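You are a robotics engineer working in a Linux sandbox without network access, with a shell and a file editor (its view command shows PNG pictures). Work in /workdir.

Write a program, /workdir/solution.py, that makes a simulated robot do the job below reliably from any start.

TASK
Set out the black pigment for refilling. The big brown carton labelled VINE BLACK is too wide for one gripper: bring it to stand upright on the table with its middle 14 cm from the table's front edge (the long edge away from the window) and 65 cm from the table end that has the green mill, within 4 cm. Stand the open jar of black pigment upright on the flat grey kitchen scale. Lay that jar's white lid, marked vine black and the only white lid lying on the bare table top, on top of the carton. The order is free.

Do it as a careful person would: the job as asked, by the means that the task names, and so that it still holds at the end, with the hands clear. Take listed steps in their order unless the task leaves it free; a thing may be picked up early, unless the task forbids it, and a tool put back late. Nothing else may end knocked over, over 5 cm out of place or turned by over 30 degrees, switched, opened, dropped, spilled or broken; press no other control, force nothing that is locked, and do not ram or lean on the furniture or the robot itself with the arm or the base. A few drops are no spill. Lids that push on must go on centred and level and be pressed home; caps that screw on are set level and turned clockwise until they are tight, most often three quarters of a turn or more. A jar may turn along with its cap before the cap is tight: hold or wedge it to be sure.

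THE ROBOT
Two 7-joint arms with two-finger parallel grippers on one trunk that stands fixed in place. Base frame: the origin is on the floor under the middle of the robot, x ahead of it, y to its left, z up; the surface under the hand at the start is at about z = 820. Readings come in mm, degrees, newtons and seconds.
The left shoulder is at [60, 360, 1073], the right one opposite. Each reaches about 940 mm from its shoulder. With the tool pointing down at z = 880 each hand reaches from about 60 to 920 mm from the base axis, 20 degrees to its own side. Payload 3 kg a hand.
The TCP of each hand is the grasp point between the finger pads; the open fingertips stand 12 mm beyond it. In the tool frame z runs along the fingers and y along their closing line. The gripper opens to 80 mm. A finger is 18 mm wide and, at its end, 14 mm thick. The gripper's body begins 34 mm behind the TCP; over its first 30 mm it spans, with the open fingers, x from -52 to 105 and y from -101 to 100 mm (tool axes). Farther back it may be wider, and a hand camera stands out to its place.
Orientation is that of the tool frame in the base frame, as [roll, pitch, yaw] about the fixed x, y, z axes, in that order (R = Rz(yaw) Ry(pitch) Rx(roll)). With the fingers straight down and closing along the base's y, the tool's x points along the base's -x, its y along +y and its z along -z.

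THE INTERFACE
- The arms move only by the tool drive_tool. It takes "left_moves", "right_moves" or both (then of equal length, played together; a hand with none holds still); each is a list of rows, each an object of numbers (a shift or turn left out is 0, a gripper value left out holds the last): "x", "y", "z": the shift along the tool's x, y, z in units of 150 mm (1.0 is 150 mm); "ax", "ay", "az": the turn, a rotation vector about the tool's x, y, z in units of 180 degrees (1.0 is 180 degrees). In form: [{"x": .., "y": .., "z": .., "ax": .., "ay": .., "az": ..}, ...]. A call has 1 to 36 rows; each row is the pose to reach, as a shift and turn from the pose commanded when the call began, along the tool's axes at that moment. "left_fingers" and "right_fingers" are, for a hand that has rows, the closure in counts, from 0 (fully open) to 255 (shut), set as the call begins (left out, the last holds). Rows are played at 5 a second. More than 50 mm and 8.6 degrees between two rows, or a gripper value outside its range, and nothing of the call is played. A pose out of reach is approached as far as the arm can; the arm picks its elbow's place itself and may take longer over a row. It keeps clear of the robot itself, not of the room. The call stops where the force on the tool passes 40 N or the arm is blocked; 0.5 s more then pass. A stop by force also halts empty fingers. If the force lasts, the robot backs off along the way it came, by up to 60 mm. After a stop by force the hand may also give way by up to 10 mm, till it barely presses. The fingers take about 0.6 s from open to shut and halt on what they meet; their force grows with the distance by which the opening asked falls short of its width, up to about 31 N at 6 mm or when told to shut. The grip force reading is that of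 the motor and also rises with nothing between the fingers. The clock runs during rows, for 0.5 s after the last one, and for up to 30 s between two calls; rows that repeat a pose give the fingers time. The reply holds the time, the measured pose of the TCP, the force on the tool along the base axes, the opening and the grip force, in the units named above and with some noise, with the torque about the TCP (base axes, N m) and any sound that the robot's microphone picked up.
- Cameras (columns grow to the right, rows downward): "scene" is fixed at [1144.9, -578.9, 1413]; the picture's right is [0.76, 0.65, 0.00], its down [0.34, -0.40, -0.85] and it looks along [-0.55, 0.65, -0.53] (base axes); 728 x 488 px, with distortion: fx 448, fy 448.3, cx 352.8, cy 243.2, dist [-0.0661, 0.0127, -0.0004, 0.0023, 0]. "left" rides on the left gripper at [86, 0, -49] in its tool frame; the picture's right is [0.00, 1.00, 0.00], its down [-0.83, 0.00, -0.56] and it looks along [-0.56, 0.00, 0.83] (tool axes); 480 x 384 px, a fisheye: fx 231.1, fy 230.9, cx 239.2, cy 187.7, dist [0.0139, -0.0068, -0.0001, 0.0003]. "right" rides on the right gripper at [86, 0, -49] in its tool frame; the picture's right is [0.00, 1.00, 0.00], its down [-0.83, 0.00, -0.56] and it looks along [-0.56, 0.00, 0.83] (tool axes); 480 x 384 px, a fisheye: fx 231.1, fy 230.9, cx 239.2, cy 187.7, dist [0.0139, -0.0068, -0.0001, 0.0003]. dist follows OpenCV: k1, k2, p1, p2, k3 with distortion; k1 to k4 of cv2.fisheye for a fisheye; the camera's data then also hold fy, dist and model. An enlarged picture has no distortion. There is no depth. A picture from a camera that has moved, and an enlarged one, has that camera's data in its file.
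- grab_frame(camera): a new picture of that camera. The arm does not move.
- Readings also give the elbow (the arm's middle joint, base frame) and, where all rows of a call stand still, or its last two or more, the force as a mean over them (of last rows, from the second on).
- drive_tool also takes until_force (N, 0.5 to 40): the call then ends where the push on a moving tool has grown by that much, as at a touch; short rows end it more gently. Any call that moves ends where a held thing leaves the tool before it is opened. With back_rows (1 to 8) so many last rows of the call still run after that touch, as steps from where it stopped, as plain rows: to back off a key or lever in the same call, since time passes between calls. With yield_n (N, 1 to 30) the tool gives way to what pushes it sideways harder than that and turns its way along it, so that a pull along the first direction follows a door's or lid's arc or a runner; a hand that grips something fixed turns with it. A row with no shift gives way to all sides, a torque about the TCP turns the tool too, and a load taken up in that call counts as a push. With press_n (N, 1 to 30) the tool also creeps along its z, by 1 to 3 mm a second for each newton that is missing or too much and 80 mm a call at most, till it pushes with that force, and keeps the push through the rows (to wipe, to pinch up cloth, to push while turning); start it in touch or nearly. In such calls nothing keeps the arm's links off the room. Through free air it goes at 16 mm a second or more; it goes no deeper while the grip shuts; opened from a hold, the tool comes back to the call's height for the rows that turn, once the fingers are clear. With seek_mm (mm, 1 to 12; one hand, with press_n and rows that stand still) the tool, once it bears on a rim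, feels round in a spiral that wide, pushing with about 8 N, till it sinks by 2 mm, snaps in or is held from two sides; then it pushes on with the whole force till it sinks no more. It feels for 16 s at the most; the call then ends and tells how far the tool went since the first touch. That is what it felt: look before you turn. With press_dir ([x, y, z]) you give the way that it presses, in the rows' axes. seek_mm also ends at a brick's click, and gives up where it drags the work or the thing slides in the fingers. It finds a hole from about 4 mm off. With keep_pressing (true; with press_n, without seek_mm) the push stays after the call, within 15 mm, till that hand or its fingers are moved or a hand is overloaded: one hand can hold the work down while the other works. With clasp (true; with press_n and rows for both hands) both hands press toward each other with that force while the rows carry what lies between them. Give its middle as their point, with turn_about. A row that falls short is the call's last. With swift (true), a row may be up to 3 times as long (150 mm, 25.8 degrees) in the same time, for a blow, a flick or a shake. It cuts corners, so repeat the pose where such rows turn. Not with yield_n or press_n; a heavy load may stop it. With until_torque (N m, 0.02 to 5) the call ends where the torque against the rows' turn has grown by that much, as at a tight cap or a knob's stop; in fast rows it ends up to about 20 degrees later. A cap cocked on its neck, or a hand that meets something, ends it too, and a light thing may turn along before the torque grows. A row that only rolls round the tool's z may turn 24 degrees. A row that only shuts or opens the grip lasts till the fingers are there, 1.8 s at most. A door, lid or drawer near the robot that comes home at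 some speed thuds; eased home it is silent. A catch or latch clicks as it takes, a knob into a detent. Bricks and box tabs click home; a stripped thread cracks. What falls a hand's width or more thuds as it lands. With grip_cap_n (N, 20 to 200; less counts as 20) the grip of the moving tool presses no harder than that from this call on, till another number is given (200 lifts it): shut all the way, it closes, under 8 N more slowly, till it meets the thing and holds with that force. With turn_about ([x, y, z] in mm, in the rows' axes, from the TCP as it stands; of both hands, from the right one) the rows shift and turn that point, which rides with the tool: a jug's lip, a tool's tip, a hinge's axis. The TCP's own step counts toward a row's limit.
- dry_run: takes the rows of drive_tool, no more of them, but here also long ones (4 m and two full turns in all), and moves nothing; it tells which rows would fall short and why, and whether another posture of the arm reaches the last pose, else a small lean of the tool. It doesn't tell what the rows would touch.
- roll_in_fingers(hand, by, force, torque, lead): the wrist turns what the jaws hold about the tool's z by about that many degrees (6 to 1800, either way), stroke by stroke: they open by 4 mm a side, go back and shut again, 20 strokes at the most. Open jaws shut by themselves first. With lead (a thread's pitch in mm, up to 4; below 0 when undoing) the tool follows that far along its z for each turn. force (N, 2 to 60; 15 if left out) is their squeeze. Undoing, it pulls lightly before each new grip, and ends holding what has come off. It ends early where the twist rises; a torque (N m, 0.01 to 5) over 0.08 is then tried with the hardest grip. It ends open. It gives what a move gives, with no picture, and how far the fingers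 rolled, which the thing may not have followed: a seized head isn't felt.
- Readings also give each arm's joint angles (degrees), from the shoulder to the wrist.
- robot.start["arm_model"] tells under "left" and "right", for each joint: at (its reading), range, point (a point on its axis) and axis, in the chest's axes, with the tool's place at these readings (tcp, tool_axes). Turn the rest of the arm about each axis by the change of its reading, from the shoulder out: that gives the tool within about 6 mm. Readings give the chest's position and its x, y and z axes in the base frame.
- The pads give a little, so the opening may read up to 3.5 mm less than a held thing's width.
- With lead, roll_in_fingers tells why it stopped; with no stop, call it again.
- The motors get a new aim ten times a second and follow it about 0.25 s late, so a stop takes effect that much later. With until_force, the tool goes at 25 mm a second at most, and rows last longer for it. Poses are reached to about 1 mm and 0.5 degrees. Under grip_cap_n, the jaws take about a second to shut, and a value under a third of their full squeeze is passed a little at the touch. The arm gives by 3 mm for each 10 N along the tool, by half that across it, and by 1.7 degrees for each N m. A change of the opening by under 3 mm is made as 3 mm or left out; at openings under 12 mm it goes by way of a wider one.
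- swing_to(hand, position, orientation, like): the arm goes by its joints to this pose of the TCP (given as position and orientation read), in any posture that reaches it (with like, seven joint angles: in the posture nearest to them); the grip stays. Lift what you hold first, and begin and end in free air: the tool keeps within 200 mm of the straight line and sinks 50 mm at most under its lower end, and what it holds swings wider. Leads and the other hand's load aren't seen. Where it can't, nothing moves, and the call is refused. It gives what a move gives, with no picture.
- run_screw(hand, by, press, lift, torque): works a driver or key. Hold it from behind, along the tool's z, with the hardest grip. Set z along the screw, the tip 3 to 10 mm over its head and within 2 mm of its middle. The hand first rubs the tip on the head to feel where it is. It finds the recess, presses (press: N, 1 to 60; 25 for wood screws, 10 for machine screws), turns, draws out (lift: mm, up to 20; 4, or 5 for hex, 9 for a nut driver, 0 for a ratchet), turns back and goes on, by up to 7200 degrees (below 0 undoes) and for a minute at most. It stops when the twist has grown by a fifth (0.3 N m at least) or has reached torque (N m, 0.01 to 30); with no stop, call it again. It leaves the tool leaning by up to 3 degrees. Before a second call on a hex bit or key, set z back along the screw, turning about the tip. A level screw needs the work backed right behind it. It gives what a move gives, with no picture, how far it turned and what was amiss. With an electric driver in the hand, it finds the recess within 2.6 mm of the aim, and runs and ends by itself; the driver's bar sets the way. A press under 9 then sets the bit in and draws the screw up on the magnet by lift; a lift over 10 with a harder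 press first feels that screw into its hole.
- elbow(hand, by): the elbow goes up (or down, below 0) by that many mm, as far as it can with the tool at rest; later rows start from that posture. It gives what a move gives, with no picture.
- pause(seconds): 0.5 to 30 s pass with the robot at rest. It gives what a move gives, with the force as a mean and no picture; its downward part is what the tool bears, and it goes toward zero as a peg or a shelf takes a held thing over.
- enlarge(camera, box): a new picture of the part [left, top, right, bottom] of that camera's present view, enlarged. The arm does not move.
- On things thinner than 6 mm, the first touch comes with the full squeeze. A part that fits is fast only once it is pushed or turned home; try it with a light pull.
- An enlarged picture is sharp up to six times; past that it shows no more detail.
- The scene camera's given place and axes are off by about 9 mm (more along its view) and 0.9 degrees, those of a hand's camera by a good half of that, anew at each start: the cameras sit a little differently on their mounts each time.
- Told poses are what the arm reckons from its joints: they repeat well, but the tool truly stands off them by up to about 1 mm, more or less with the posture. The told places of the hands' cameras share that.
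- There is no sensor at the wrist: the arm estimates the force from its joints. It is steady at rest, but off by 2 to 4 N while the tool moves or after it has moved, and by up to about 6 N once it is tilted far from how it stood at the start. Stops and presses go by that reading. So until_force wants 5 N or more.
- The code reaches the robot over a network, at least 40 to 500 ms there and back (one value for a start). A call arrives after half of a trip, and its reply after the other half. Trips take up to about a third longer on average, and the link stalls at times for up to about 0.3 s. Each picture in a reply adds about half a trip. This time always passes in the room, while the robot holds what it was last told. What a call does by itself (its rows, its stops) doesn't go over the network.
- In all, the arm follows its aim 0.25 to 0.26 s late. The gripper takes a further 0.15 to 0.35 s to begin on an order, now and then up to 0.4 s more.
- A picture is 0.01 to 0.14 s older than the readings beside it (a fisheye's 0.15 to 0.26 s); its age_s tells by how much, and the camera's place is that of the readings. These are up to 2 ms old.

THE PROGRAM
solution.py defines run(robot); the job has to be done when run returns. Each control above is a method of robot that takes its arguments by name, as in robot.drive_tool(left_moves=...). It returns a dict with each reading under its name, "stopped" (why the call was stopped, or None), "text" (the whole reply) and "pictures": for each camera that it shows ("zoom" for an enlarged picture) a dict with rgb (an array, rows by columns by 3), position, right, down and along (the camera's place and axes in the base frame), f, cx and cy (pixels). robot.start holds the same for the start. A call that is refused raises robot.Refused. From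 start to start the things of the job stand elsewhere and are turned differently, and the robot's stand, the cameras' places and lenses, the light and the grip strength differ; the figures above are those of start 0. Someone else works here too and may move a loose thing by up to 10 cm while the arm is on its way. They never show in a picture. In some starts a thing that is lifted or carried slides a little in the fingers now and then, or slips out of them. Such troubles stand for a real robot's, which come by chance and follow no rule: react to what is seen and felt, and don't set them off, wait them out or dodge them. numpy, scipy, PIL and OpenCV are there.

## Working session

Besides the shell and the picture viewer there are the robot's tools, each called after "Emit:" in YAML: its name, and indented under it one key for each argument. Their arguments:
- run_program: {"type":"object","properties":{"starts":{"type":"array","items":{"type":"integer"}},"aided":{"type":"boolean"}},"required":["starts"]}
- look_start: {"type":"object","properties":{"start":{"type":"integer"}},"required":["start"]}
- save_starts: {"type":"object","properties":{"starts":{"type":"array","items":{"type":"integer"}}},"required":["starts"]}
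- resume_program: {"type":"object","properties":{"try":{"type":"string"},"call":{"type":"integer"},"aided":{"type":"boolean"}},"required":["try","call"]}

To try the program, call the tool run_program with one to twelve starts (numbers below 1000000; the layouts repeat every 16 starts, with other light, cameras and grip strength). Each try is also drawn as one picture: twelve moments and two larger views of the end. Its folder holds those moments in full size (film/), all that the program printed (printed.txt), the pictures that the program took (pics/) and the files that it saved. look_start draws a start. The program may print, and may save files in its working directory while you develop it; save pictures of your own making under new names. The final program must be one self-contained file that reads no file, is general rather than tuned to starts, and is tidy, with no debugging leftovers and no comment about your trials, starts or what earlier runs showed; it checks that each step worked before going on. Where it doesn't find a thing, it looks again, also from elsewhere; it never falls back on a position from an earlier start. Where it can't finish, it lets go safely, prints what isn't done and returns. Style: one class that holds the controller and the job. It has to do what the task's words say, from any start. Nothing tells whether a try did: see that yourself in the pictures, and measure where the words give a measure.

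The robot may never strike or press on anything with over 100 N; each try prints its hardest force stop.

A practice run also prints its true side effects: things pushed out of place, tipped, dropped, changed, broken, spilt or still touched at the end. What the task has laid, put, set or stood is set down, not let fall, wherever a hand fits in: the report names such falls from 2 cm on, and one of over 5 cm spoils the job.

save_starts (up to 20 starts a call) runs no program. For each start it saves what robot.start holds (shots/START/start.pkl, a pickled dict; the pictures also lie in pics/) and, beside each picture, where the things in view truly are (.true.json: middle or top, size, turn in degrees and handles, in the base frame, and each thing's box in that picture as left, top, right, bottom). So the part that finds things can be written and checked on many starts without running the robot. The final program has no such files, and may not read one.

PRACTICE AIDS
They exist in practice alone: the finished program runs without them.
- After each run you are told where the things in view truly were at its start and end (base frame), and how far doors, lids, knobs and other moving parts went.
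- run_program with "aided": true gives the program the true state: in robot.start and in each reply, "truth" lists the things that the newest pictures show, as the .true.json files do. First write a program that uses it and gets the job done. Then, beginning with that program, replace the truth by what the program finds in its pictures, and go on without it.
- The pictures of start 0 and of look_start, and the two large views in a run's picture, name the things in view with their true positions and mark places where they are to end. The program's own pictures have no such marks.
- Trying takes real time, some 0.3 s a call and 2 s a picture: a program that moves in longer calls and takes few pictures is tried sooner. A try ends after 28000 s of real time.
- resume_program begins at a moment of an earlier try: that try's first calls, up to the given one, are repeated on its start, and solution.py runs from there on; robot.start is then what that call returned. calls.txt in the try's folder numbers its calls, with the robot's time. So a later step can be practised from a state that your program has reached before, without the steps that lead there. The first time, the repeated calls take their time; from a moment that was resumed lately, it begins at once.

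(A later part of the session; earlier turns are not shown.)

```bash
cd /workdir; for d in runs/012_*; do echo $d; cut -c1-220 $d/log.txt | grep -v "SEE\|would fail" | head -40; done
```

```text
runs/012_start6
CLASP 50 45 0 76 [[569.0, 288.0], [556.8, 191.0], [544.5, 94.0], [532.2, -3.0], [520.0, -100.0]]
  #1 t2 swing L [568.9, 413.9, 1110.5] dq [5, 0, -6, 0, 0, 1, 0]  carton [569, 288, 915] y-130 t0 jar [799, 452, 843] y161 t0 lid [750, 10, 825] y-90 t0
  #2 t5 swing R [569.7, 162.0, 1110.1] dq [0, 0, 0, 0, 0, 0, 0] 
  #3 dry every row is in reach
  #7 t15 n21 l_force=10 L[568.9, 413.9, 954.9] F[-2, -2, -2] w80.0 R[568.1, 162.5, 955.0] F[-3, -1, 6] w80.0 
  #11 t18 n6 fingers=96 fingers=96 L[568.9, 413.9, 955.0] F[-2, -2, -2] w50.0 R[568.1, 162.5, 955.0] F[-3, -1, 6] w50.0 
  #12 t22 n11 l_force=8 L[572.5, 368.5, 954.3] F[-1, 0, 0] w50.0 R[565.4, 206.7, 954.6] F[-1, -2, 5] w50.0 
  #13 t23 n6 clasp=True press_n=8 L[573.1, 358.7, 954.9] F[-1, 4, -2] w50.4 R[564.9, 217.2, 953.7] F[-6, -10, 6] w50.8 
  #14 t26 n6 clasp=True press_n=25.0 L[573.6, 359.0, 955.4] F[3, 22, -1] w51.6 R[567.1, 219.2, 951.8] F[-12, -26, 5] w52.0  carton [571, 289, 915] y-129 t0
  #15 t28 n9 clasp=True press_n=25.0 L[573.8, 358.9, 975.1] F[3, 22, -3] w51.6 R[567.2, 218.9, 971.1] F[-13, -26, 2] w51.2 
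  #16 t33 n23 clasp=True press_n=25.0 L[559.4, 264.3, 975.1] F[5, 29, 1] w51.6 R[553.7, 124.2, 972.7] F[-7, -20, 4] w51.2  carton [557, 195, 915] y-128 t0
PRINT The carton has slid down between the hands.
  #17 t34 n6 clasp=True press_n=3 L[556.9, 267.0, 975.5] F[-6, 7, -2] w41.2 R[553.5, 115.9, 972.8] F[-3, -10, 6] w41.6 STOP stopped in row 3 (left hand): the held thing left the tool; the commanded pose is now the measur
  #18 t38 n14  L[555.5, 313.3, 973.7] F[-2, -4, -1] w50.4 R[554.6, 70.3, 973.9] F[-2, 0, 5] w50.0 
  #19 t40 n10  L[555.4, 314.0, 1110.4] F[-2, -3, -2] w50.4 R[554.3, 70.5, 1110.4] F[-2, 1, 3] w50.0 
  #20 t43 n6 fingers=0 fingers=0 L[555.4, 314.0, 1110.4] F[-2, -2, -3] w80.0 R[554.2, 70.5, 1110.4] F[-2, 1, 3] w80.0 
PRINT Setback with the carton at its place: stopped in row 3 (left hand): the held thing left the tool; the commanded pose is now the measured one
CLASP 53 45 -12 76 [[556.0, 192.0], [544.0, 94.7], [532.0, -2.7], [520.0, -100.0]]
  #21 t44 swing L [557.3, 319.0, 1109.8] dq [-5, 0, 5, 0, 0, 0, 0] 
  #22 t45 swing R [555.2, 65.4, 1109.4] dq [-2, 0, 2, 0, 0, 0, 0] 
  #23 dry every row is in reach
  #27 t54 n21 l_force=10 L[557.0, 318.9, 955.5] F[-2, -1, 0] w80.0 R[554.8, 64.4, 955.4] F[-1, 0, 5] w80.0 
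  #31 t58 n6 fingers=96 fingers=96 L[556.9, 318.9, 955.0] F[-2, -2, -1] w50.0 R[554.8, 64.4, 955.4] F[-1, 0, 5] w50.0 
  #32 t61 n11 l_force=8 L[563.4, 274.1, 955.1] F[-2, -2, -2] w50.0 R[549.2, 109.6, 955.2] F[-1, -1, 4] w50.0 
  #33 t63 n6 clasp=True press_n=8 L[563.3, 265.2, 955.2] F[-3, 4, -2] w50.0 R[549.5, 118.0, 954.0] F[-5, -12, 5] w50.4 
  #34 t65 n6 clasp=True press_n=25.0 L[565.6, 265.3, 955.3] F[6, 21, -4] w51.2 R[550.1, 121.7, 953.9] F[-14, -28, 8] w51.2  carton [558, 194, 915] y-129 t0
  #35 t67 n9 clasp=True press_n=25.0 L[566.9, 265.2, 972.9] F[11, 23, -12] w51.6 R[550.0, 122.9, 967.0] F[-15, -25, -8] w51.2  carton [559, 196, 930] y-130 t2
  #36 t72 n23 clasp=True press_n=25.0 L[550.2, 165.8, 973.2] F[11, 24, -13] w52.0 R[531.9, 24.4, 966.4] F[-14, -24, -7] w51.2  carton [542, 97, 930] y-131 t2
  #37 t77 n23 clasp=True press_n=25.0 L[538.4, 69.1, 973.6] F[10, 24, -10] w52.0 R[520.1, -72.7, 966.2] F[-14, -24, -6] w51.2  carton [530, 1, 930] y-131 t3
  #38 t83 n23 clasp=True press_n=25.0 L[526.9, -28.9, 972.9] F[10, 25, -10] w52.0 R[508.4, -170.6, 966.3] F[-13, -25, -7] w51.2  carton [519, -97, 929] y-131 t2
  #39 t84 n6 clasp=True press_n=25.0 L[526.7, -29.0, 969.3] F[10, 24, -10] w52.0 R[508.2, -170.7, 962.7] F[-13, -26, -7] w51.2  carton [518, -98, 926] y-131 t2
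  #40 t86 n6 clasp=True press_n=25.0 L[527.4, -29.2, 965.9] F[10, 24, -10] w51.6 R[508.5, -170.6, 958.3] F[-13, -26, -5] w51.2  carton [519, -97, 922] y-131 t3
  #41 t88 n6 clasp=True press_n=25.0 L[526.9, -29.4, 961.1] F[11, 24, -8] w51.6 R[508.4, -171.1, 954.6] F[-14, -25, -6] w51.2  carton [519, -98, 918] y-131 t2
  #42 t90 n6 clasp=True press_n=25.0 L[527.7, -27.8, 958.9] F[10, 26, -5] w52.0 R[509.1, -169.4, 954.3] F[-14, -23, 5] w51.2  carton [519, -97, 917] y-131 t1
  #43 t91 n6 clasp=True press_n=3 L[523.3, -25.8, 958.2] F[-3, 2, -2] w49.2 R[508.4, -172.4, 954.1] F[-2, 0, 3] w50.0 STOP stopped in row 3 (left hand): the held thing left the tool; the commanded pose is now the measure
  #44 t94 n15  L[517.2, 26.3, 957.6] F[-2, -4, -3] w48.8 R[514.7, -226.1, 956.8] F[-3, -1, 6] w50.0 
  #45 t97 n11  L[516.2, 25.9, 1109.4] F[-3, -1, -2] w48.8 R[514.5, -225.8, 1109.5] F[0, 1, 3] w50.0 
  #46 t99 n6 fingers=0 fingers=0 L[516.3, 25.8, 1109.3] F[-4, -1, -2] w80.0 R[514.6, -225.9, 1109.4] F[0, 1, 3] w80.0 
PRINT Setback with the carton at its place: stopped in row 3 (left hand): the held thing left the tool; the commanded pose is now the measured one
PRINT Not done: the lid on the carton; the jar on the scale
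runs/012_start9
CLASP -3 135 -24 76 [[606.0, 67.0], [588.0, -16.5], [570.0, -100.0]]
  #1 t3 swing L [525.1, 164.2, 1109.9] dq [-1, 0, 1, 0, 0, 0, 0]  carton [606, 67, 915] y177 t0 jar [784, 467, 843] y-42 t0 lid [800, 10, 825] y-90 t0
  #2 t6 swing R [686.6, -30.0, 1110.1] dq [0, 0, 0, 0, 0, 0, 0] 
  #3 dry every row is in reach
  #7 t15 n21 l_force=10 L[525.9, 164.3, 955.2] F[0, -3, 0] w80.0 R[685.9, -30.1, 954.7] F[4, 3, 2] w80.0  carton [684, 100, 915] y176 t0
  #11 t18 n6  L[525.9, 164.2, 955.2] F[0, -2, 0] w80.0 R[687.1, -30.5, 954.8] F[2, 2, 2] w80.0 
  #12 t21 n11  L[525.4, 165.3, 1109.6] F[0, -2, -2] w80.0 R[687.0, -30.1, 1110.4] F[4, 3, 2] w80.0 
  #13 t23 n6 fingers=0 fingers=0 L[525.5, 165.3, 1109.5] F[0, -2, -2] w80.0 R[687.1, -30.1, 1110.3] F[4, 4, 2] w80.0 
PRINT Setback with the carton at its place: moved
CLASP -4 135 -24 62 [[684.0, 100.0], [627.0, 10.0], [570.0, -80.0], [570.0, -100.0]]
  #14 t24 swing L [605.1, 199.4, 1110.0] dq [8, 0, -8, 0, -1, 0, 0] 
  #15 t26 swing R [763.3, 1.0, 1109.5] dq [0, 0, -1, 0, 0, 0, 0] 
  #16 dry every row is in reach
  #20 t35 n21 l_force=10 L[605.2, 199.2, 955.2] F[1, -2, 1] w80.0 R[762.7, 1.1, 955.1] F[4, 2, 1] w80.0 
  #24 t39 n6 fingers=96 fingers=96 L[605.2, 199.2, 955.2] F[1, -2, 1] w50.0 R[762.8, 1.1, 955.1] F[4, 2, 2] w50.0 
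  #25 t42 n11 l_force=8 L[634.4, 164.4, 954.1] F[0, -1, -2] w50.0 R[732.8, 35.9, 954.7] F[2, 2, 0] w50.0 
  #26 t44 n6 clasp=True press_n=8 L[640.6, 158.4, 954.8] F[-8, 6, 0] w50.5 R[727.3, 41.6, 955.2] F[8, -3, 0] w49.7 
  #27 t46 n6 clasp=True press_n=25.0 L[644.1, 157.3, 954.9] F[-20, 19, 3] w51.8 R[727.8, 40.4, 955.5] F[19, -14, 1] w50.8  carton [686, 99, 915] y176 t0
  #28 t48 n9 clasp=True press_n=25.0 L[645.4, 155.4, 967.5] F[-15, 18, -13] w52.2 R[728.7, 38.5, 970.2] F[19, -17, -9] w51.1  carton [687, 96, 928] y175 t1
  #29 t54 n24 clasp=True press_n=25.0 L[586.4, 67.9, 968.3] F[-12, 19, -11] w52.4 R[669.4, -48.6, 970.5] F[19, -18, -8] w51.5  carton [628, 9, 929] y175 t1
  #30 t59 n25 clasp=True press_n=25.0 L[527.9, -21.7, 967.2] F[-13, 20, -12] w52.6 R[611.0, -138.2, 970.4] F[19, -18, -8] w51.6  carton [570, -81, 928] y175 t1
  #31 t62 n9 clasp=True press_n=25.0 L[528.6, -41.8, 967.3] F[-14, 22, -14] w52.6 R[611.5, -158.0, 970.0] F[17, -18, -10] w51.6  carton [570, -100, 928] y175 t1
  #32 t63 n6 clasp=True press_n=25.0 L[528.6, -42.1, 963.4] F[-14, 19, -12] w52.6 R[611.3, -158.5, 967.1] F[17, -19, -9] w51.6  carton [570, -101, 924] y175 t2
  #33 t65 n6 clasp=True press_n=25.0 L[528.8, -42.2, 959.7] F[-14, 19, -12] w52.6 R[611.6, -158.5, 962.9] F[17, -20, -9] w51.6  carton [571, -101, 920] y175 t1
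  #34 t67 n6 clasp=True press_n=25.0 L[528.3, -41.9, 956.2] F[-12, 19, -11] w52.6 R[611.2, -158.1, 959.0] F[18, -19, -7] w51.6  carton [570, -100, 917] y175 t1
  #35 t69 n6 clasp=True press_n=25.0 L[528.9, -43.0, 955.6] F[-15, 19, -4] w52.6 R[611.9, -159.3, 956.4] F[18, -22, -3] w51.7  carton [570, -101, 915] y175 t0
  #36 t70 n6 clasp=True press_n=25.0 L[529.0, -43.1, 955.4] F[-14, 19, 4] w52.6 R[611.9, -159.4, 956.2] F[15, -21, 6] w51.7 
  #37 t72 n6 clasp=True press_n=3 L[525.5, -41.1, 955.3] F[3, 1, 0] w50.5 R[612.4, -157.5, 956.0] F[0, -8, 7] w51.5  carton [570, -99, 915] y176 t0
  #38 t76 n14  L[489.4, -1.5, 956.0] F[2, -2, -1] w50.0 R[646.8, -193.7, 953.0] F[3, 3, 2] w50.0 
  #39 t78 n11  L[490.1, -1.6, 1109.7] F[2, -2, -2] w50.0 R[645.8, -194.0, 1109.8] F[4, 2, 0] w50.0 
  #40 t80 n6 fingers=0 fingers=0 L[490.2, -1.7, 1109.7] F[2, -2, -2] w80.0 R[645.9, -194.0, 1109.7] F[4, 2, 0] w80.0 
PRINT Not done: the lid on the carton; the jar on the scale
real 135
```

```bash
cd /workdir; ls -la . dev tmp; cat build.sh; wc -l dev/*.py
```

```text
.:
total 100
drwxr-xr-x  8 agent agent  4096 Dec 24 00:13 .
drwxr-xr-x 22 root  root   4096 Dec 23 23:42 ..
-rw-r--r--  1 agent agent   222 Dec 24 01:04 build.sh
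drwxr-xr-x  2 agent agent  4096 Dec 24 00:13 dev
drwxr-xr-x  2 agent agent  4096 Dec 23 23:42 pics
drwxr-xr-x 26 agent agent  4096 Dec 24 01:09 runs
drwxr-xr-x 18 agent agent  4096 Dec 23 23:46 shots
-rw-r--r--  1 agent agent 63794 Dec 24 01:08 solution.py
drwxr-xr-x  3 agent agent  4096 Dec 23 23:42 start0
drwxr-xr-x  3 agent agent  4096 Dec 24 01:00 tmp

dev:
total 100
drwxr-xr-x 2 agent agent  4096 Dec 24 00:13 .
drwxr-xr-x 8 agent agent  4096 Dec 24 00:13 ..
-rw-r--r-- 1 agent agent  1992 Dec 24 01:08 a_head.py
-rw-r--r-- 1 agent agent  4740 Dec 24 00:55 b_geom.py
-rw-r--r-- 1 agent agent  2007 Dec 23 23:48 base.py
-rw-r--r-- 1 agent agent  1682 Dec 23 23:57 baseq.py
-rw-r--r-- 1 agent agent  4994 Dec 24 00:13 c_table.py
-rw-r--r-- 1 agent agent 11123 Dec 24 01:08 d_things.py
-rw-r--r-- 1 agent agent  4668 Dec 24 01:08 debug.py
-rw-r--r-- 1 agent agent  7588 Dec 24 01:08 e_plan.py
-rw-r--r-- 1 agent agent 28668 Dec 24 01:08 f_job.py
-rw-r--r-- 1 agent agent   920 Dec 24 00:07 load.py
-rw-r--r-- 1 agent agent  2144 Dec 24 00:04 survey.py

tmp:
total 290368
drwxr-xr-x 3 agent agent      4096 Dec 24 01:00 .
drwxr-xr-x 8 agent agent      4096 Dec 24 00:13 ..
-rw-r--r-- 1 agent agent 282729449 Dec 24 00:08 cal.pkl
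-rw-r--r-- 1 agent agent     12700 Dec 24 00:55 clusters.pkl
drwxr-xr-x 2 agent agent      4096 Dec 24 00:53 dev_v1
-rw-r--r-- 1 agent agent   2865311 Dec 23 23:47 h0.png
-rw-r--r-- 1 agent agent   1454138 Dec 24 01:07 m.png
-rw-r--r-- 1 agent agent    821910 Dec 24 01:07 m2.png
-rw-r--r-- 1 agent agent       622 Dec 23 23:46 mont.py
-rw-r--r-- 1 agent agent      1438 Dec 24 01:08 o1
-rw-r--r-- 1 agent agent      1223 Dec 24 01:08 o2
-rw-r--r-- 1 agent agent   2317201 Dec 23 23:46 sc0.png
-rw-r--r-- 1 agent agent   2410287 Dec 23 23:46 sc1.png
-rw-r--r-- 1 agent agent   2328313 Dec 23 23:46 sc2.png
-rw-r--r-- 1 agent agent   2291670 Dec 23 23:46 sc3.png
-rw-r--r-- 1 agent agent       587 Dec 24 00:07 t1.py
-rw-r--r-- 1 agent agent       845 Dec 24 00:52 t10.py
-rw-r--r-- 1 agent agent       936 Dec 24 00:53 t11.py
-rw-r--r-- 1 agent agent       584 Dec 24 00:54 t12.py
-rw-r--r-- 1 agent agent       706 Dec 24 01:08 t13.py
-rw-r--r-- 1 agent agent       561 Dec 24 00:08 t2.py
-rw-r--r-- 1 agent agent      1037 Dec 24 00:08 t3.py
-rw-r--r-- 1 agent agent      1399 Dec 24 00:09 t4.py
-rw-r--r-- 1 agent agent      2358 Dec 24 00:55 t5.py
-rw-r--r-- 1 agent agent       500 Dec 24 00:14 t6.py
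-rw-r--r-- 1 agent agent       559 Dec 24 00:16 t7.py
-rw-r--r-- 1 agent agent       798 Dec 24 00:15 t8.py
-rw-r--r-- 1 agent agent       426 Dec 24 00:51 t9.py
-rw-r--r-- 1 agent agent       758 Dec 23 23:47 tr.py
cd /workdir; cat dev/[a-f]_*.py > solution.py
if [ -n "$1" ]; then cat dev/debug.py >> solution.py; echo "MODE='$1'; TRIES=${2:-4}" >> solution.py; fi
python3 -c "import ast;ast.parse(open('/workdir/solution.py').read())"
   51 dev/a_head.py
  114 dev/b_geom.py
   41 dev/base.py
   41 dev/baseq.py
   96 dev/c_table.py
  220 dev/d_things.py
   75 dev/debug.py
  142 dev/e_plan.py
  538 dev/f_job.py
   17 dev/load.py
   52 dev/survey.py
 1387 total
```

```bash
cd /workdir; cat dev/a_head.py dev/b_geom.py
```

```text
"""Sets out the black pigment: carton to its place, jar onto the scale, lid onto the carton.

Lengths are in mm and angles in degrees, in the base frame unless said otherwise.
"""
from itertools import combinations, product
from types import SimpleNamespace

import cv2
import numpy as np
from scipy import ndimage, sparse
from scipy.optimize import least_squares
from scipy.sparse.csgraph import dijkstra
from scipy.spatial.transform import Rotation

HANDS = ("left", "right")
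UP = np.array([0.0, 0.0, 1.0])
TOOL_DOWN = np.diag([-1.0, 1.0, -1.0])
TABLE_Z = 820.0

FROM_FRONT, FROM_END = 140.0, 650.0
CARTON = np.array([130.0, 100.0, 190.0])
SCALE = np.array([220.0, 170.0, 18.0])
JAR_RADIUS, JAR_HEIGHT = 27.5, 47.0
LID_RADIUS, LID_HEIGHT = 28.0, 10.0

# The part of the room that is mapped: least x, least y, greatest x, greatest y.
WORKSPACE = (150.0, -1050.0, 1110.0, 750.0)
MAP_STEP = 2.0

FOREARM_RADIUS, LEAST_ELBOW_BEND = 58.0, 36.0
FULL_OPENING = 80.0
MAX_ROWS, ROW_TIME = 36, 0.2

TRAVEL_HEIGHT, HIGH_REACH = 290.0, 700.0
LOOK_GAP, CARRY_GAP = 105.0, 15.0
RELAY_COST = 3.0
CLASP_HEIGHT, CLASP_GAP, CLASP_OPENING, CLASP_LIFT, CLASP_FORCE = 135.0, 55.0, 50.0, 20.0, 25.0

# Poses to look from, as (x, y, height over the table, yaw, lean) for the left and for the right hand.
EDGE_LOOKS = (((620, 380, 330, 0, -28), (470, -690, 320, -30, -28)),
              ((740, 300, 300, -175, -20), (540, -700, 320, 50, -15)),
              ((520, 300, 330, 70, -15), (500, -480, 320, 85, -28)))
MORE_EDGE_LOOKS = (((450, 300, 380, 0, -28), (400, -850, 380, 40, -28)),
                   ((450, 100, 380, -90, -20), (520, -820, 380, -40, -28)))
WORK_LOOKS = (((730, 370, 295, -90, -20), (720, -170, 300, 175, -22)),
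              ((660, 130, 320, -90, -8), (540, -230, 350, 90, -15)),
              ((740, 450, 300, -175, -22), (640, -30, 340, 20, -22)),
              ((560, 330, 350, 0, -22), (660, -380, 320, 90, -22)),
              ((740, 130, 300, -190, -22), (420, -250, 380, 20, -20)))


# ---------------------------------------------------------------- geometry

def turn(axis, angle):
    return Rotation.from_euler(axis, angle, degrees=True).as_matrix()


def tool_axes(yaw, lean):
    """Fingers down, leaning toward the heading yaw; the camera is on the side opposite to that heading."""
    return turn("z", yaw) @ turn("y", -lean) @ TOOL_DOWN


def heading(angle):
    return np.array([np.cos(np.radians(angle)), np.sin(np.radians(angle))])


def bearing(vectors):
    return np.degrees(np.arctan2(vectors[..., 1], vectors[..., 0]))


def wrap(angle, period=360.0):
    return (angle + period / 2) % period - period / 2


def length(vectors):
    return np.linalg.norm(vectors, axis=-1)


def at_height(xy, z):
    xy = np.asarray(xy, float)[..., :2]
    return np.concatenate([xy, np.broadcast_to(z, xy.shape[:-1])[..., None]], axis=-1)


def square(centre, half):
    return centre[0] - half, centre[1] - half, centre[0] + half, centre[1] + half


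def grid(area, step):
    """The xy of the cells of an area; rows run along x and columns along y."""
    xs, ys = (area[k] + step * np.arange(int(round((area[k + 2] - area[k]) / step)) + 1) for k in (0, 1))
    return np.stack(np.meshgrid(xs, ys, indexing="ij"), axis=-1)


# ---------------------------------------------------------------- hand cameras

def project(view, points):
    """Pixels of points in a fisheye view."""
    local = (points - view.position) @ view.axes
    radial = np.hypot(local[..., 0], local[..., 1]) + 1e-9
    theta = np.minimum(np.arctan2(radial, local[..., 2]), 1.6)
    bent = theta * np.polyval([*view.dist[::-1], 1.0], theta ** 2)
    return local[..., :2] * (bent / radial)[..., None] * view.focal + view.centre


def camera_rays(view, pixels):
    """Directions of pixels in the camera's own axes."""
    flat = (np.asarray(pixels, float) - view.centre) / view.focal
    bent = length(flat) + 1e-9
    theta = bent
    for _ in range(5):
        theta = bent / np.polyval([*view.dist[::-1], 1.0], theta ** 2)
    return at_height(flat * (np.sin(theta) / bent)[..., None], np.cos(theta))


def hit_level(origin, rays, z):
    """The xy at which rays come down to the height z."""
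    reach = (z - origin[..., 2]) / np.minimum(rays[..., 2], -1e-3)
    return origin[..., :2] + rays[..., :2] * reach[..., None]


def mount_camera(view, error):
    """Sets a view's pose from the told one and the mount's error (shift and turn in the camera's axes)."""
    view.position = view.told_position + view.told_axes @ error[:3]
    view.axes = view.told_axes @ Rotation.from_rotvec(error[3:], degrees=True).as_matrix()


def make_view(hand, picture, tcp, axes, opening, error):
    """A hand camera's picture with its pose and a mask of the pixels that the gripper leaves free."""
    view = SimpleNamespace(
        hand=hand, rgb=np.asarray(picture["rgb"], np.float32), dist=np.array(picture["dist"][:4], float),
        focal=np.array([picture["f"], picture["fy"]]), centre=np.array([picture["cx"], picture["cy"]]),
        told_position=np.array(picture["position"], float),
        told_axes=np.column_stack([picture["right"], picture["down"], picture["along"]]))
    mount_camera(view, error)
    rays = camera_rays(view, np.indices(view.rgb.shape[:2])[::-1].transpose(1, 2, 0))
    in_tool = rays @ view.axes.T @ axes
    free = (rays[..., 2] > np.cos(np.radians(59))) & (in_tool[..., 2] > -0.36 * in_tool[..., 0])
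    view.free = free.astype(np.uint8)
    for side, (thickness, near, far) in product((-1, 1), ((19, -8, 16), (32, -40, 0))):
        corners = np.array(list(product((-13, 13), side * (opening / 2 + np.array([-4, thickness])), (near, far))))
        outline = cv2.convexHull(project(view, tcp + corners @ axes.T).astype(np.int32))
        cv2.fillConvexPoly(view.free, outline, 0)
    return view


def sample(view, points, image=None):
    """What a view, or an image made from it, shows at points, and at which of them it shows anything."""
    image = view.rgb if image is None else np.asarray(image, np.float32)
    shape, count = points.shape[:-1], points.size // 3
    pixels = np.resize(project(view, points).astype(np.float32), (count // 256 + 1, 256, 2))
    values = cv2.remap(image, pixels, None, cv2.INTER_LINEAR).reshape((-1,) + image.shape[2:])[:count]
    seen = cv2.remap(view.free, pixels, None, cv2.INTER_NEAREST).ravel()[:count] > 0
    return values.reshape(shape + image.shape[2:]), seen.reshape(shape)


def steepness(view, points):
    """Cosine of the angle between the vertical and the line of sight to each point."""
    sight = view.position - points
    return sight[..., 2] / length(sight)


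def blur(image, sigma):
    return cv2.GaussianBlur(np.asarray(image, np.float32), (0, 0), sigma)
```

```bash
cd /workdir; cat dev/e_plan.py; cat dev/debug.py; cat dev/load.py
```

```text
# ---------------------------------------------------------------- the arms

def make_arm(start, hand):
    """An arm's model in the base frame, with joint limits that also keep the elbow from straightening."""
    model, chest, chest_axes = start["arm_model"][hand], np.array(start["chest position"]), np.array(start["chest axes"])
    low, high = np.array(model["range"], float).T
    low[3] = LEAST_ELBOW_BEND
    return SimpleNamespace(at=np.array(model["at"]), low=low, high=high, side=1 if hand == "left" else -1,
                           points=chest + model["point"] @ chest_axes, axes=model["axis"] @ chest_axes,
                           tcp=chest + model["tcp"] @ chest_axes, tool=(model["tool_axes"] @ chest_axes).T)


def posture_of(arm, joints):
    """For rows of joint angles: a point on each joint's axis, that axis, and the tool's pose."""
    turned, shift = np.tile(np.eye(3), (len(joints), 1, 1)), np.zeros((len(joints), 3))
    points, axes = [], []
    for point, axis, angles in zip(arm.points, arm.axes, (joints - arm.at).T):
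        points.append(turned @ point + shift)
        axes.append(turned @ axis)
        turned = turned @ Rotation.from_rotvec(angles[:, None] * axis, degrees=True).as_matrix()
        shift = points[-1] - turned @ point
    return SimpleNamespace(joints=joints, points=np.stack(points, axis=1), axes=np.stack(axes, axis=1),
                           tcp=turned @ arm.tcp + shift, tool=turned @ arm.tool)


def reach_for(arm, joints, tcp, axes, lever=300.0):
    """The postures that reach rows of poses with the least change of the joints, and the joints' room to spare.

    That room is below 0 where the pose cannot be reached so.
    """
    for _ in range(25):
        posture = posture_of(arm, joints)
        spin = Rotation.from_matrix(axes @ posture.tool.transpose(0, 2, 1)).as_rotvec()
        miss = np.hstack([(tcp - posture.tcp) / lever, spin])
        effect = np.dstack([np.cross(posture.axes, posture.tcp[:, None] - posture.points) / lever, posture.axes])
        stride = miss * np.minimum(1, 0.2 / (length(miss) + 1e-9))[:, None]
        change = effect @ np.linalg.solve(effect.transpose(0, 2, 1) @ effect + 0.004 * np.eye(6), stride[..., None])
        joints = joints + np.degrees(change[..., 0])
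        joints[:, 3] = np.maximum(joints[:, 3], arm.low[3])
    spare = np.minimum(posture.joints - arm.low, arm.high - posture.joints).min(axis=1)
    posture.spare = np.where(length(miss) * lever < 1, spare, -1.0)
    return posture


def plain_joints(arm, tcp, axes):
    """Joint angles for rows of poses, with the elbow up."""
    toward, middle = tcp - arm.points[0], (arm.low[6] + arm.high[6]) / 2
    joints = np.tile([0.0, 20.0, 0.0, 90.0, 0.0, 70.0, middle], (len(tcp), 1))
    joints[:, 0] = -arm.side * bearing(toward)
    rough = posture_of(arm, joints)
    rest = Rotation.from_matrix(axes @ rough.tool.transpose(0, 2, 1)).as_quat()
    joints[:, 6] += 2 * np.degrees(np.arctan2((rest[:, :3] * rough.axes[:, 6]).sum(axis=1), rest[:, 3]))
    joints = reach_for(arm, joints, tcp, axes).joints
    joints[:, 6] = middle + wrap(joints[:, 6] - middle)
    return joints


def on_tool(posture, balls):
    """Balls (x, y, z, radius) given in the tool's axes, in the base frame for each posture."""
    balls = np.broadcast_to(balls, (len(posture.tcp),) + np.shape(balls)[-2:])
    return np.dstack([posture.tcp[:, None] + balls[..., :3] @ posture.tool.transpose(0, 2, 1), balls[..., 3]])


def finger_balls(posture, openings):
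    section = ((0, 12), (14, 12), (0, -4), (14, -4), (20, -9), (26, -15), (26, -34))
    return on_tool(posture, [[(x, side * (opening / 2 + y), z, 0) for x, side, (y, z) in
                              product((-9, 0, 9), (-1, 1), section)] for opening in openings])


def arm_balls(arm, posture):
    """Balls that stand for the gripper's body, the wrist and the forearm, which bulges toward the other arm."""
    body = [*product((-30, 0, 30), np.linspace(-101, 101, 9), (-34, -80, -125), [0]),
            *product((-52, 65, 85, 105), (-22, 0, 22), (-34, -80), [0]), (0, 0, -140, 80), (0, 0, -207, 60)]
    wrist, back, inward = posture.points[:, 5], arm.side * posture.axes[:, 4], -arm.side * posture.axes[:, 5]
    forearm = [np.column_stack([wrist + along * back + aside * inward, np.full(len(wrist), FOREARM_RADIUS)])
               for along, aside in product(range(0, 281, 40), (0, 40, 80))]
    return np.hstack([on_tool(posture, body), np.stack(forearm, axis=1)])


# ---------------------------------------------------------------- room to move

def side_gap(thing, xy):
    """How far places are from a block's or a round thing's sides; below 0 within them."""
    if hasattr(thing, "radius"):
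        return length(xy - thing.xy) - thing.radius
    beyond = np.abs((xy - thing.xy) @ turn("z", thing.yaw)[:2, :2]) - thing.size[:2] / 2
    return length(np.maximum(beyond, 0)) + np.minimum(beyond.max(axis=-1), 0)


def top_of(thing):
    return thing.floor + (thing.height if hasattr(thing, "radius") else thing.size[2])


def clearance(balls, things):
    """The least gap between each row of balls (x, y, z, radius) and things."""
    least = np.full(balls.shape[:-2], np.inf)
    for thing in things:
        beyond = np.stack([side_gap(thing, balls[..., :2]), balls[..., 2] - top_of(thing)], axis=-1)
        gaps = length(np.maximum(beyond, 0)) + np.minimum(beyond.max(axis=-1), 0) - balls[..., 3]
        least = np.minimum(least, gaps.min(axis=-1))
    return least


def tightness(room, least, ease):
    """A cost that grows as room shrinks and is infinite below the least room."""
    return np.where(room < least, np.inf, 20 * np.exp(-np.maximum(room, least) / ease))


def plan_route(start, goal, room, step=6.0):
    """Corners of a way over the table that keeps off things; room tells the free gap at rows of places."""
    low = start - step * np.round((start - np.minimum(start, goal) + 200) / step)
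    places = grid((*low, *(np.maximum(start, goal) + 200)), step)
    cells = np.arange(places[..., 0].size).reshape(places.shape[:2])
    places, inner = places.reshape(-1, 2), cells[2:-2, 2:-2].ravel()
    tolls = 1 + 200 * np.exp(-np.maximum(room(places), -30) / 6)

    def cost(first, second):
        points = np.linspace(first, second, int(length(second - first) / 2) + 2)
        between = ((points[1:] + points[:-1]) / 2 - low) / step
        return ndimage.map_coordinates(tolls[cells], between.T, order=1).mean() * length(second - first)

    ends = np.concatenate([inner + i * cells.shape[1] + j for i, j in
                           ((0, 1), (1, -2), (1, -1), (1, 0), (1, 1), (1, 2), (2, -1), (2, 1))])
    starts = np.resize(inner, ends.shape)
    costs = length(places[ends] - places[starts]) * (tolls[ends] + tolls[starts]) / 2
    first, cell = (length(places - xy).argmin() for xy in (start, goal))
    _, before = dijkstra(sparse.csr_matrix((costs, (starts, ends)), (len(places),) * 2), directed=False,
                         indices=first, return_predecessors=True)
    way = [np.asarray(goal, float)]
    while cell != first and before[cell] != first:
        cell = before[cell]
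        way.append(places[cell])
    way = [np.asarray(start, float)] + way[::-1]
    spent = np.cumsum([0] + [cost(a, b) for a, b in zip(way, way[1:])])
    corners = [0]
    while corners[-1] < len(way) - 1:
        here = corners[-1]
        corners.append(next(k for k in range(len(way) - 1, here, -1)
                            if cost(way[here], way[k]) <= 1.05 * (spent[k] - spent[here]) + 25))
    return [way[k] for k in corners]




# ---- development harness
import pickle as _pk, time as _tm
def run(robot):
    log=open('log.txt','w'); stocks=[]
    def P(*a): print(*a,file=log,flush=True)
    def r1(v): return [round(float(x),1) for x in v]
    def truth(r):
        out=[];seen=set()
        for t in r.get('truth',[]):
            n=t['name']
            if n in('stock carton','jar lid','pigment jar') and n not in seen:
                seen.add(n); out.append('%s %s y%d t%d'%(n.split()[-1],[int(x) for x in t['centre']],t['yaw'],t['tilt']))
        return out
    class W:
        start=robot.start; Refused=robot.Refused; n=0; last=[]
        def __getattr__(s,name):
            def f(**kw):
                try: r=getattr(robot,name)(**kw); W.n+=1
                except robot.Refused as e: P('  REFUSED',name,kw.get('hand'),kw.get('position'),e); raise
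                tr=truth(r); ch=[t for t in tr if t not in W.last]; W.last=tr or W.last
                if name=='drive_tool':
                    hs=[h for h in HANDS if h+'_moves' in kw]
                    P('  #%d t%.0f n%d'%(W.n,r['t'],len(kw[hs[0]+'_moves'])),' '.join('%s=%s'%(k[-7:],v) for k,v in kw.items() if 'moves' not in k),*['%s%s F%s w%.1f'%(h[0].upper(),r1(r[h+'_position']),[round(x) for x in r[h+'_force']],r[h+'_width']) for h in hs],'STOP '+r['stopped'][:130] if r['stopped'] else '',*ch)
                elif name=='swing_to': h=kw['hand']; P('  #%d t%.0f swing'%(W.n,r['t']),h[0].upper(),r1(r[h+'_position']),'dq',[round(a-b) for a,b in zip(r[h+'_joint angles'],kw['like'])],r['stopped'] or '',*ch)
                elif name=='dry_run': P('  #%d dry'%W.n,r['text'][:200])
                elif ch: P('  #%d'%W.n,name,*ch)
                return r
            return f
    def desc(t): return t and '%s z%.0f s%.2f%s'%(r1(t.xy),t.floor,t.score,' y%.1f'%t.yaw if hasattr(t,'yaw') else ' tone%.2f'%t.tone if hasattr(t,'tone') else '')
    class D(PigmentJob):
        def look(s,hands=HANDS):
            v=super().look(hands); stocks.append((W.n,[SimpleNamespace(**{**vars(x),'rgb':x.rgb.astype(np.uint8)}) for x in v],s.readings.get('truth'),s.table_z,{k:v for k,v in s.readings.items() if k not in('pictures','truth')})); return v
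        def take_stock(s,v):
            t=_tm.process_time(); r=super().take_stock(v)
            P('STOCK',len(v),'goal',s.corner and r1(s.carton_goal()),'| carton',desc(s.carton),'| scale',desc(s.scale),'| jar',desc(s.jar),'| lid',desc(s.lid),'| others',len(s.other_jars),'%.1fs'%(_tm.process_time()-t)); return r
        def plan_grasp(s,th,*a):
            t=_tm.process_time(); g=super().plan_grasp(th,*a); P('GRASP to',r1(a[0]),g and {k:(v if isinstance(v,str) else round(float(v),1)) for k,v in vars(g).items()},'%.1fs'%(_tm.process_time()-t)); return g
        def plan_clasp(s):
            c=super().plan_clasp(); P('CLASP',round(c.yaw),c.edge,c.skew,c.lean,[r1(a) for a in c.places]); return c
    for nm in ('find_carton','find_jars','find_lids'):
        def wrapf(fn,nm=nm):
            def g(v,*a):
                r=fn(v,*a)
                if len(v)<=2: P('  SEE',nm,[desc(x) for x in (r if isinstance(r,list) else [r])][:3])
                return r
            return g
        globals()[nm]=wrapf(globals()[nm])
    import builtins
    globals()['print']=lambda *a,**k: (builtins.print(*a,**k), 'file' in k or builtins.print('PRINT',*a,file=log))
    class F(D):
        def survey(s):
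            s.T={}; s.note(robot.start); return []
        def note(s,r):
            T={}
            for t in r['truth']: T.setdefault(t['name'],t)
            s.T.update(T)
        def look_round(s): s.note(s.readings); s.take_stock([])
        def take_stock(s,v):
            T=s.T; z=820.; s.corner=SimpleNamespace(xy=np.array(T['table front']['top'][:2])-[125,1000],yaw=0.)
            rnd=lambda c,r,h:SimpleNamespace(xy=np.array(c[:2],float),floor=z if c[2]<850 else c[2]-h/2,radius=r,height=h)
            s.carton=SimpleNamespace(xy=np.array(T['stock carton']['centre'][:2]),yaw=wrap(T['stock carton']['yaw'],180),size=CARTON,floor=z)
            s.scale=SimpleNamespace(xy=s.corner.xy+[385,580],yaw=-3.,size=SCALE,floor=z)
            s.jar=s.lid=None; return True
        def confirm_carton(s):
            try: super().confirm_carton()
            except RuntimeError as e: P('  (would fail)',e)
            s.note(s.readings); xy=np.array(s.T['stock carton']['centre'][:2])
            if length(xy-s.carton.xy)>10: raise RuntimeError('moved')
            return xy
    t0=_tm.time(); job=(F if MODE=='fast' else D)(W())
    try: job.work(TRIES)
    finally:
        P('real',round(_tm.time()-t0)); _pk.dump((job.mount_error,stocks),open('looks.pkl','wb'))
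import glob, pickle, json, time, sys
for _f in sorted(glob.glob('/workdir/dev/[a-h]_*.py')): exec(compile(open(_f).read(),_f,'exec'))
sys.path.insert(0,'/workdir/tmp')
from mont import mont
np.set_printoptions(precision=2,suppress=True,linewidth=200)
def mk(h,pic,st,err=np.zeros(6)):
    return make_view(h,pic,np.array(st[h+'_position']),Rotation.from_euler('xyz',st[h+'_orientation'],degrees=True).as_matrix(),st[h+'_width'],err)
def load(d):
    L=pickle.load(open(d+'/views.pkl','rb')); s=L[0]
    V=[mk(h,s['pictures'][h],s) for h in HANDS]+[mk(r['cam'],r['pictures'][r['cam']],r['state']) for r in L[1:] if 'state' in r]
    T={}
    for t in s['truth']: T.setdefault(t['name'],t)
    return V,T
DIRS=sorted(glob.glob('/workdir/runs/009_*'))+['/workdir/runs/008_start7']
def cached():
    return pickle.load(open('/workdir/tmp/cal.pkl','rb'))
def bgr(a): return np.clip(a,0,255).astype(np.uint8)[...,::-1].copy()
```

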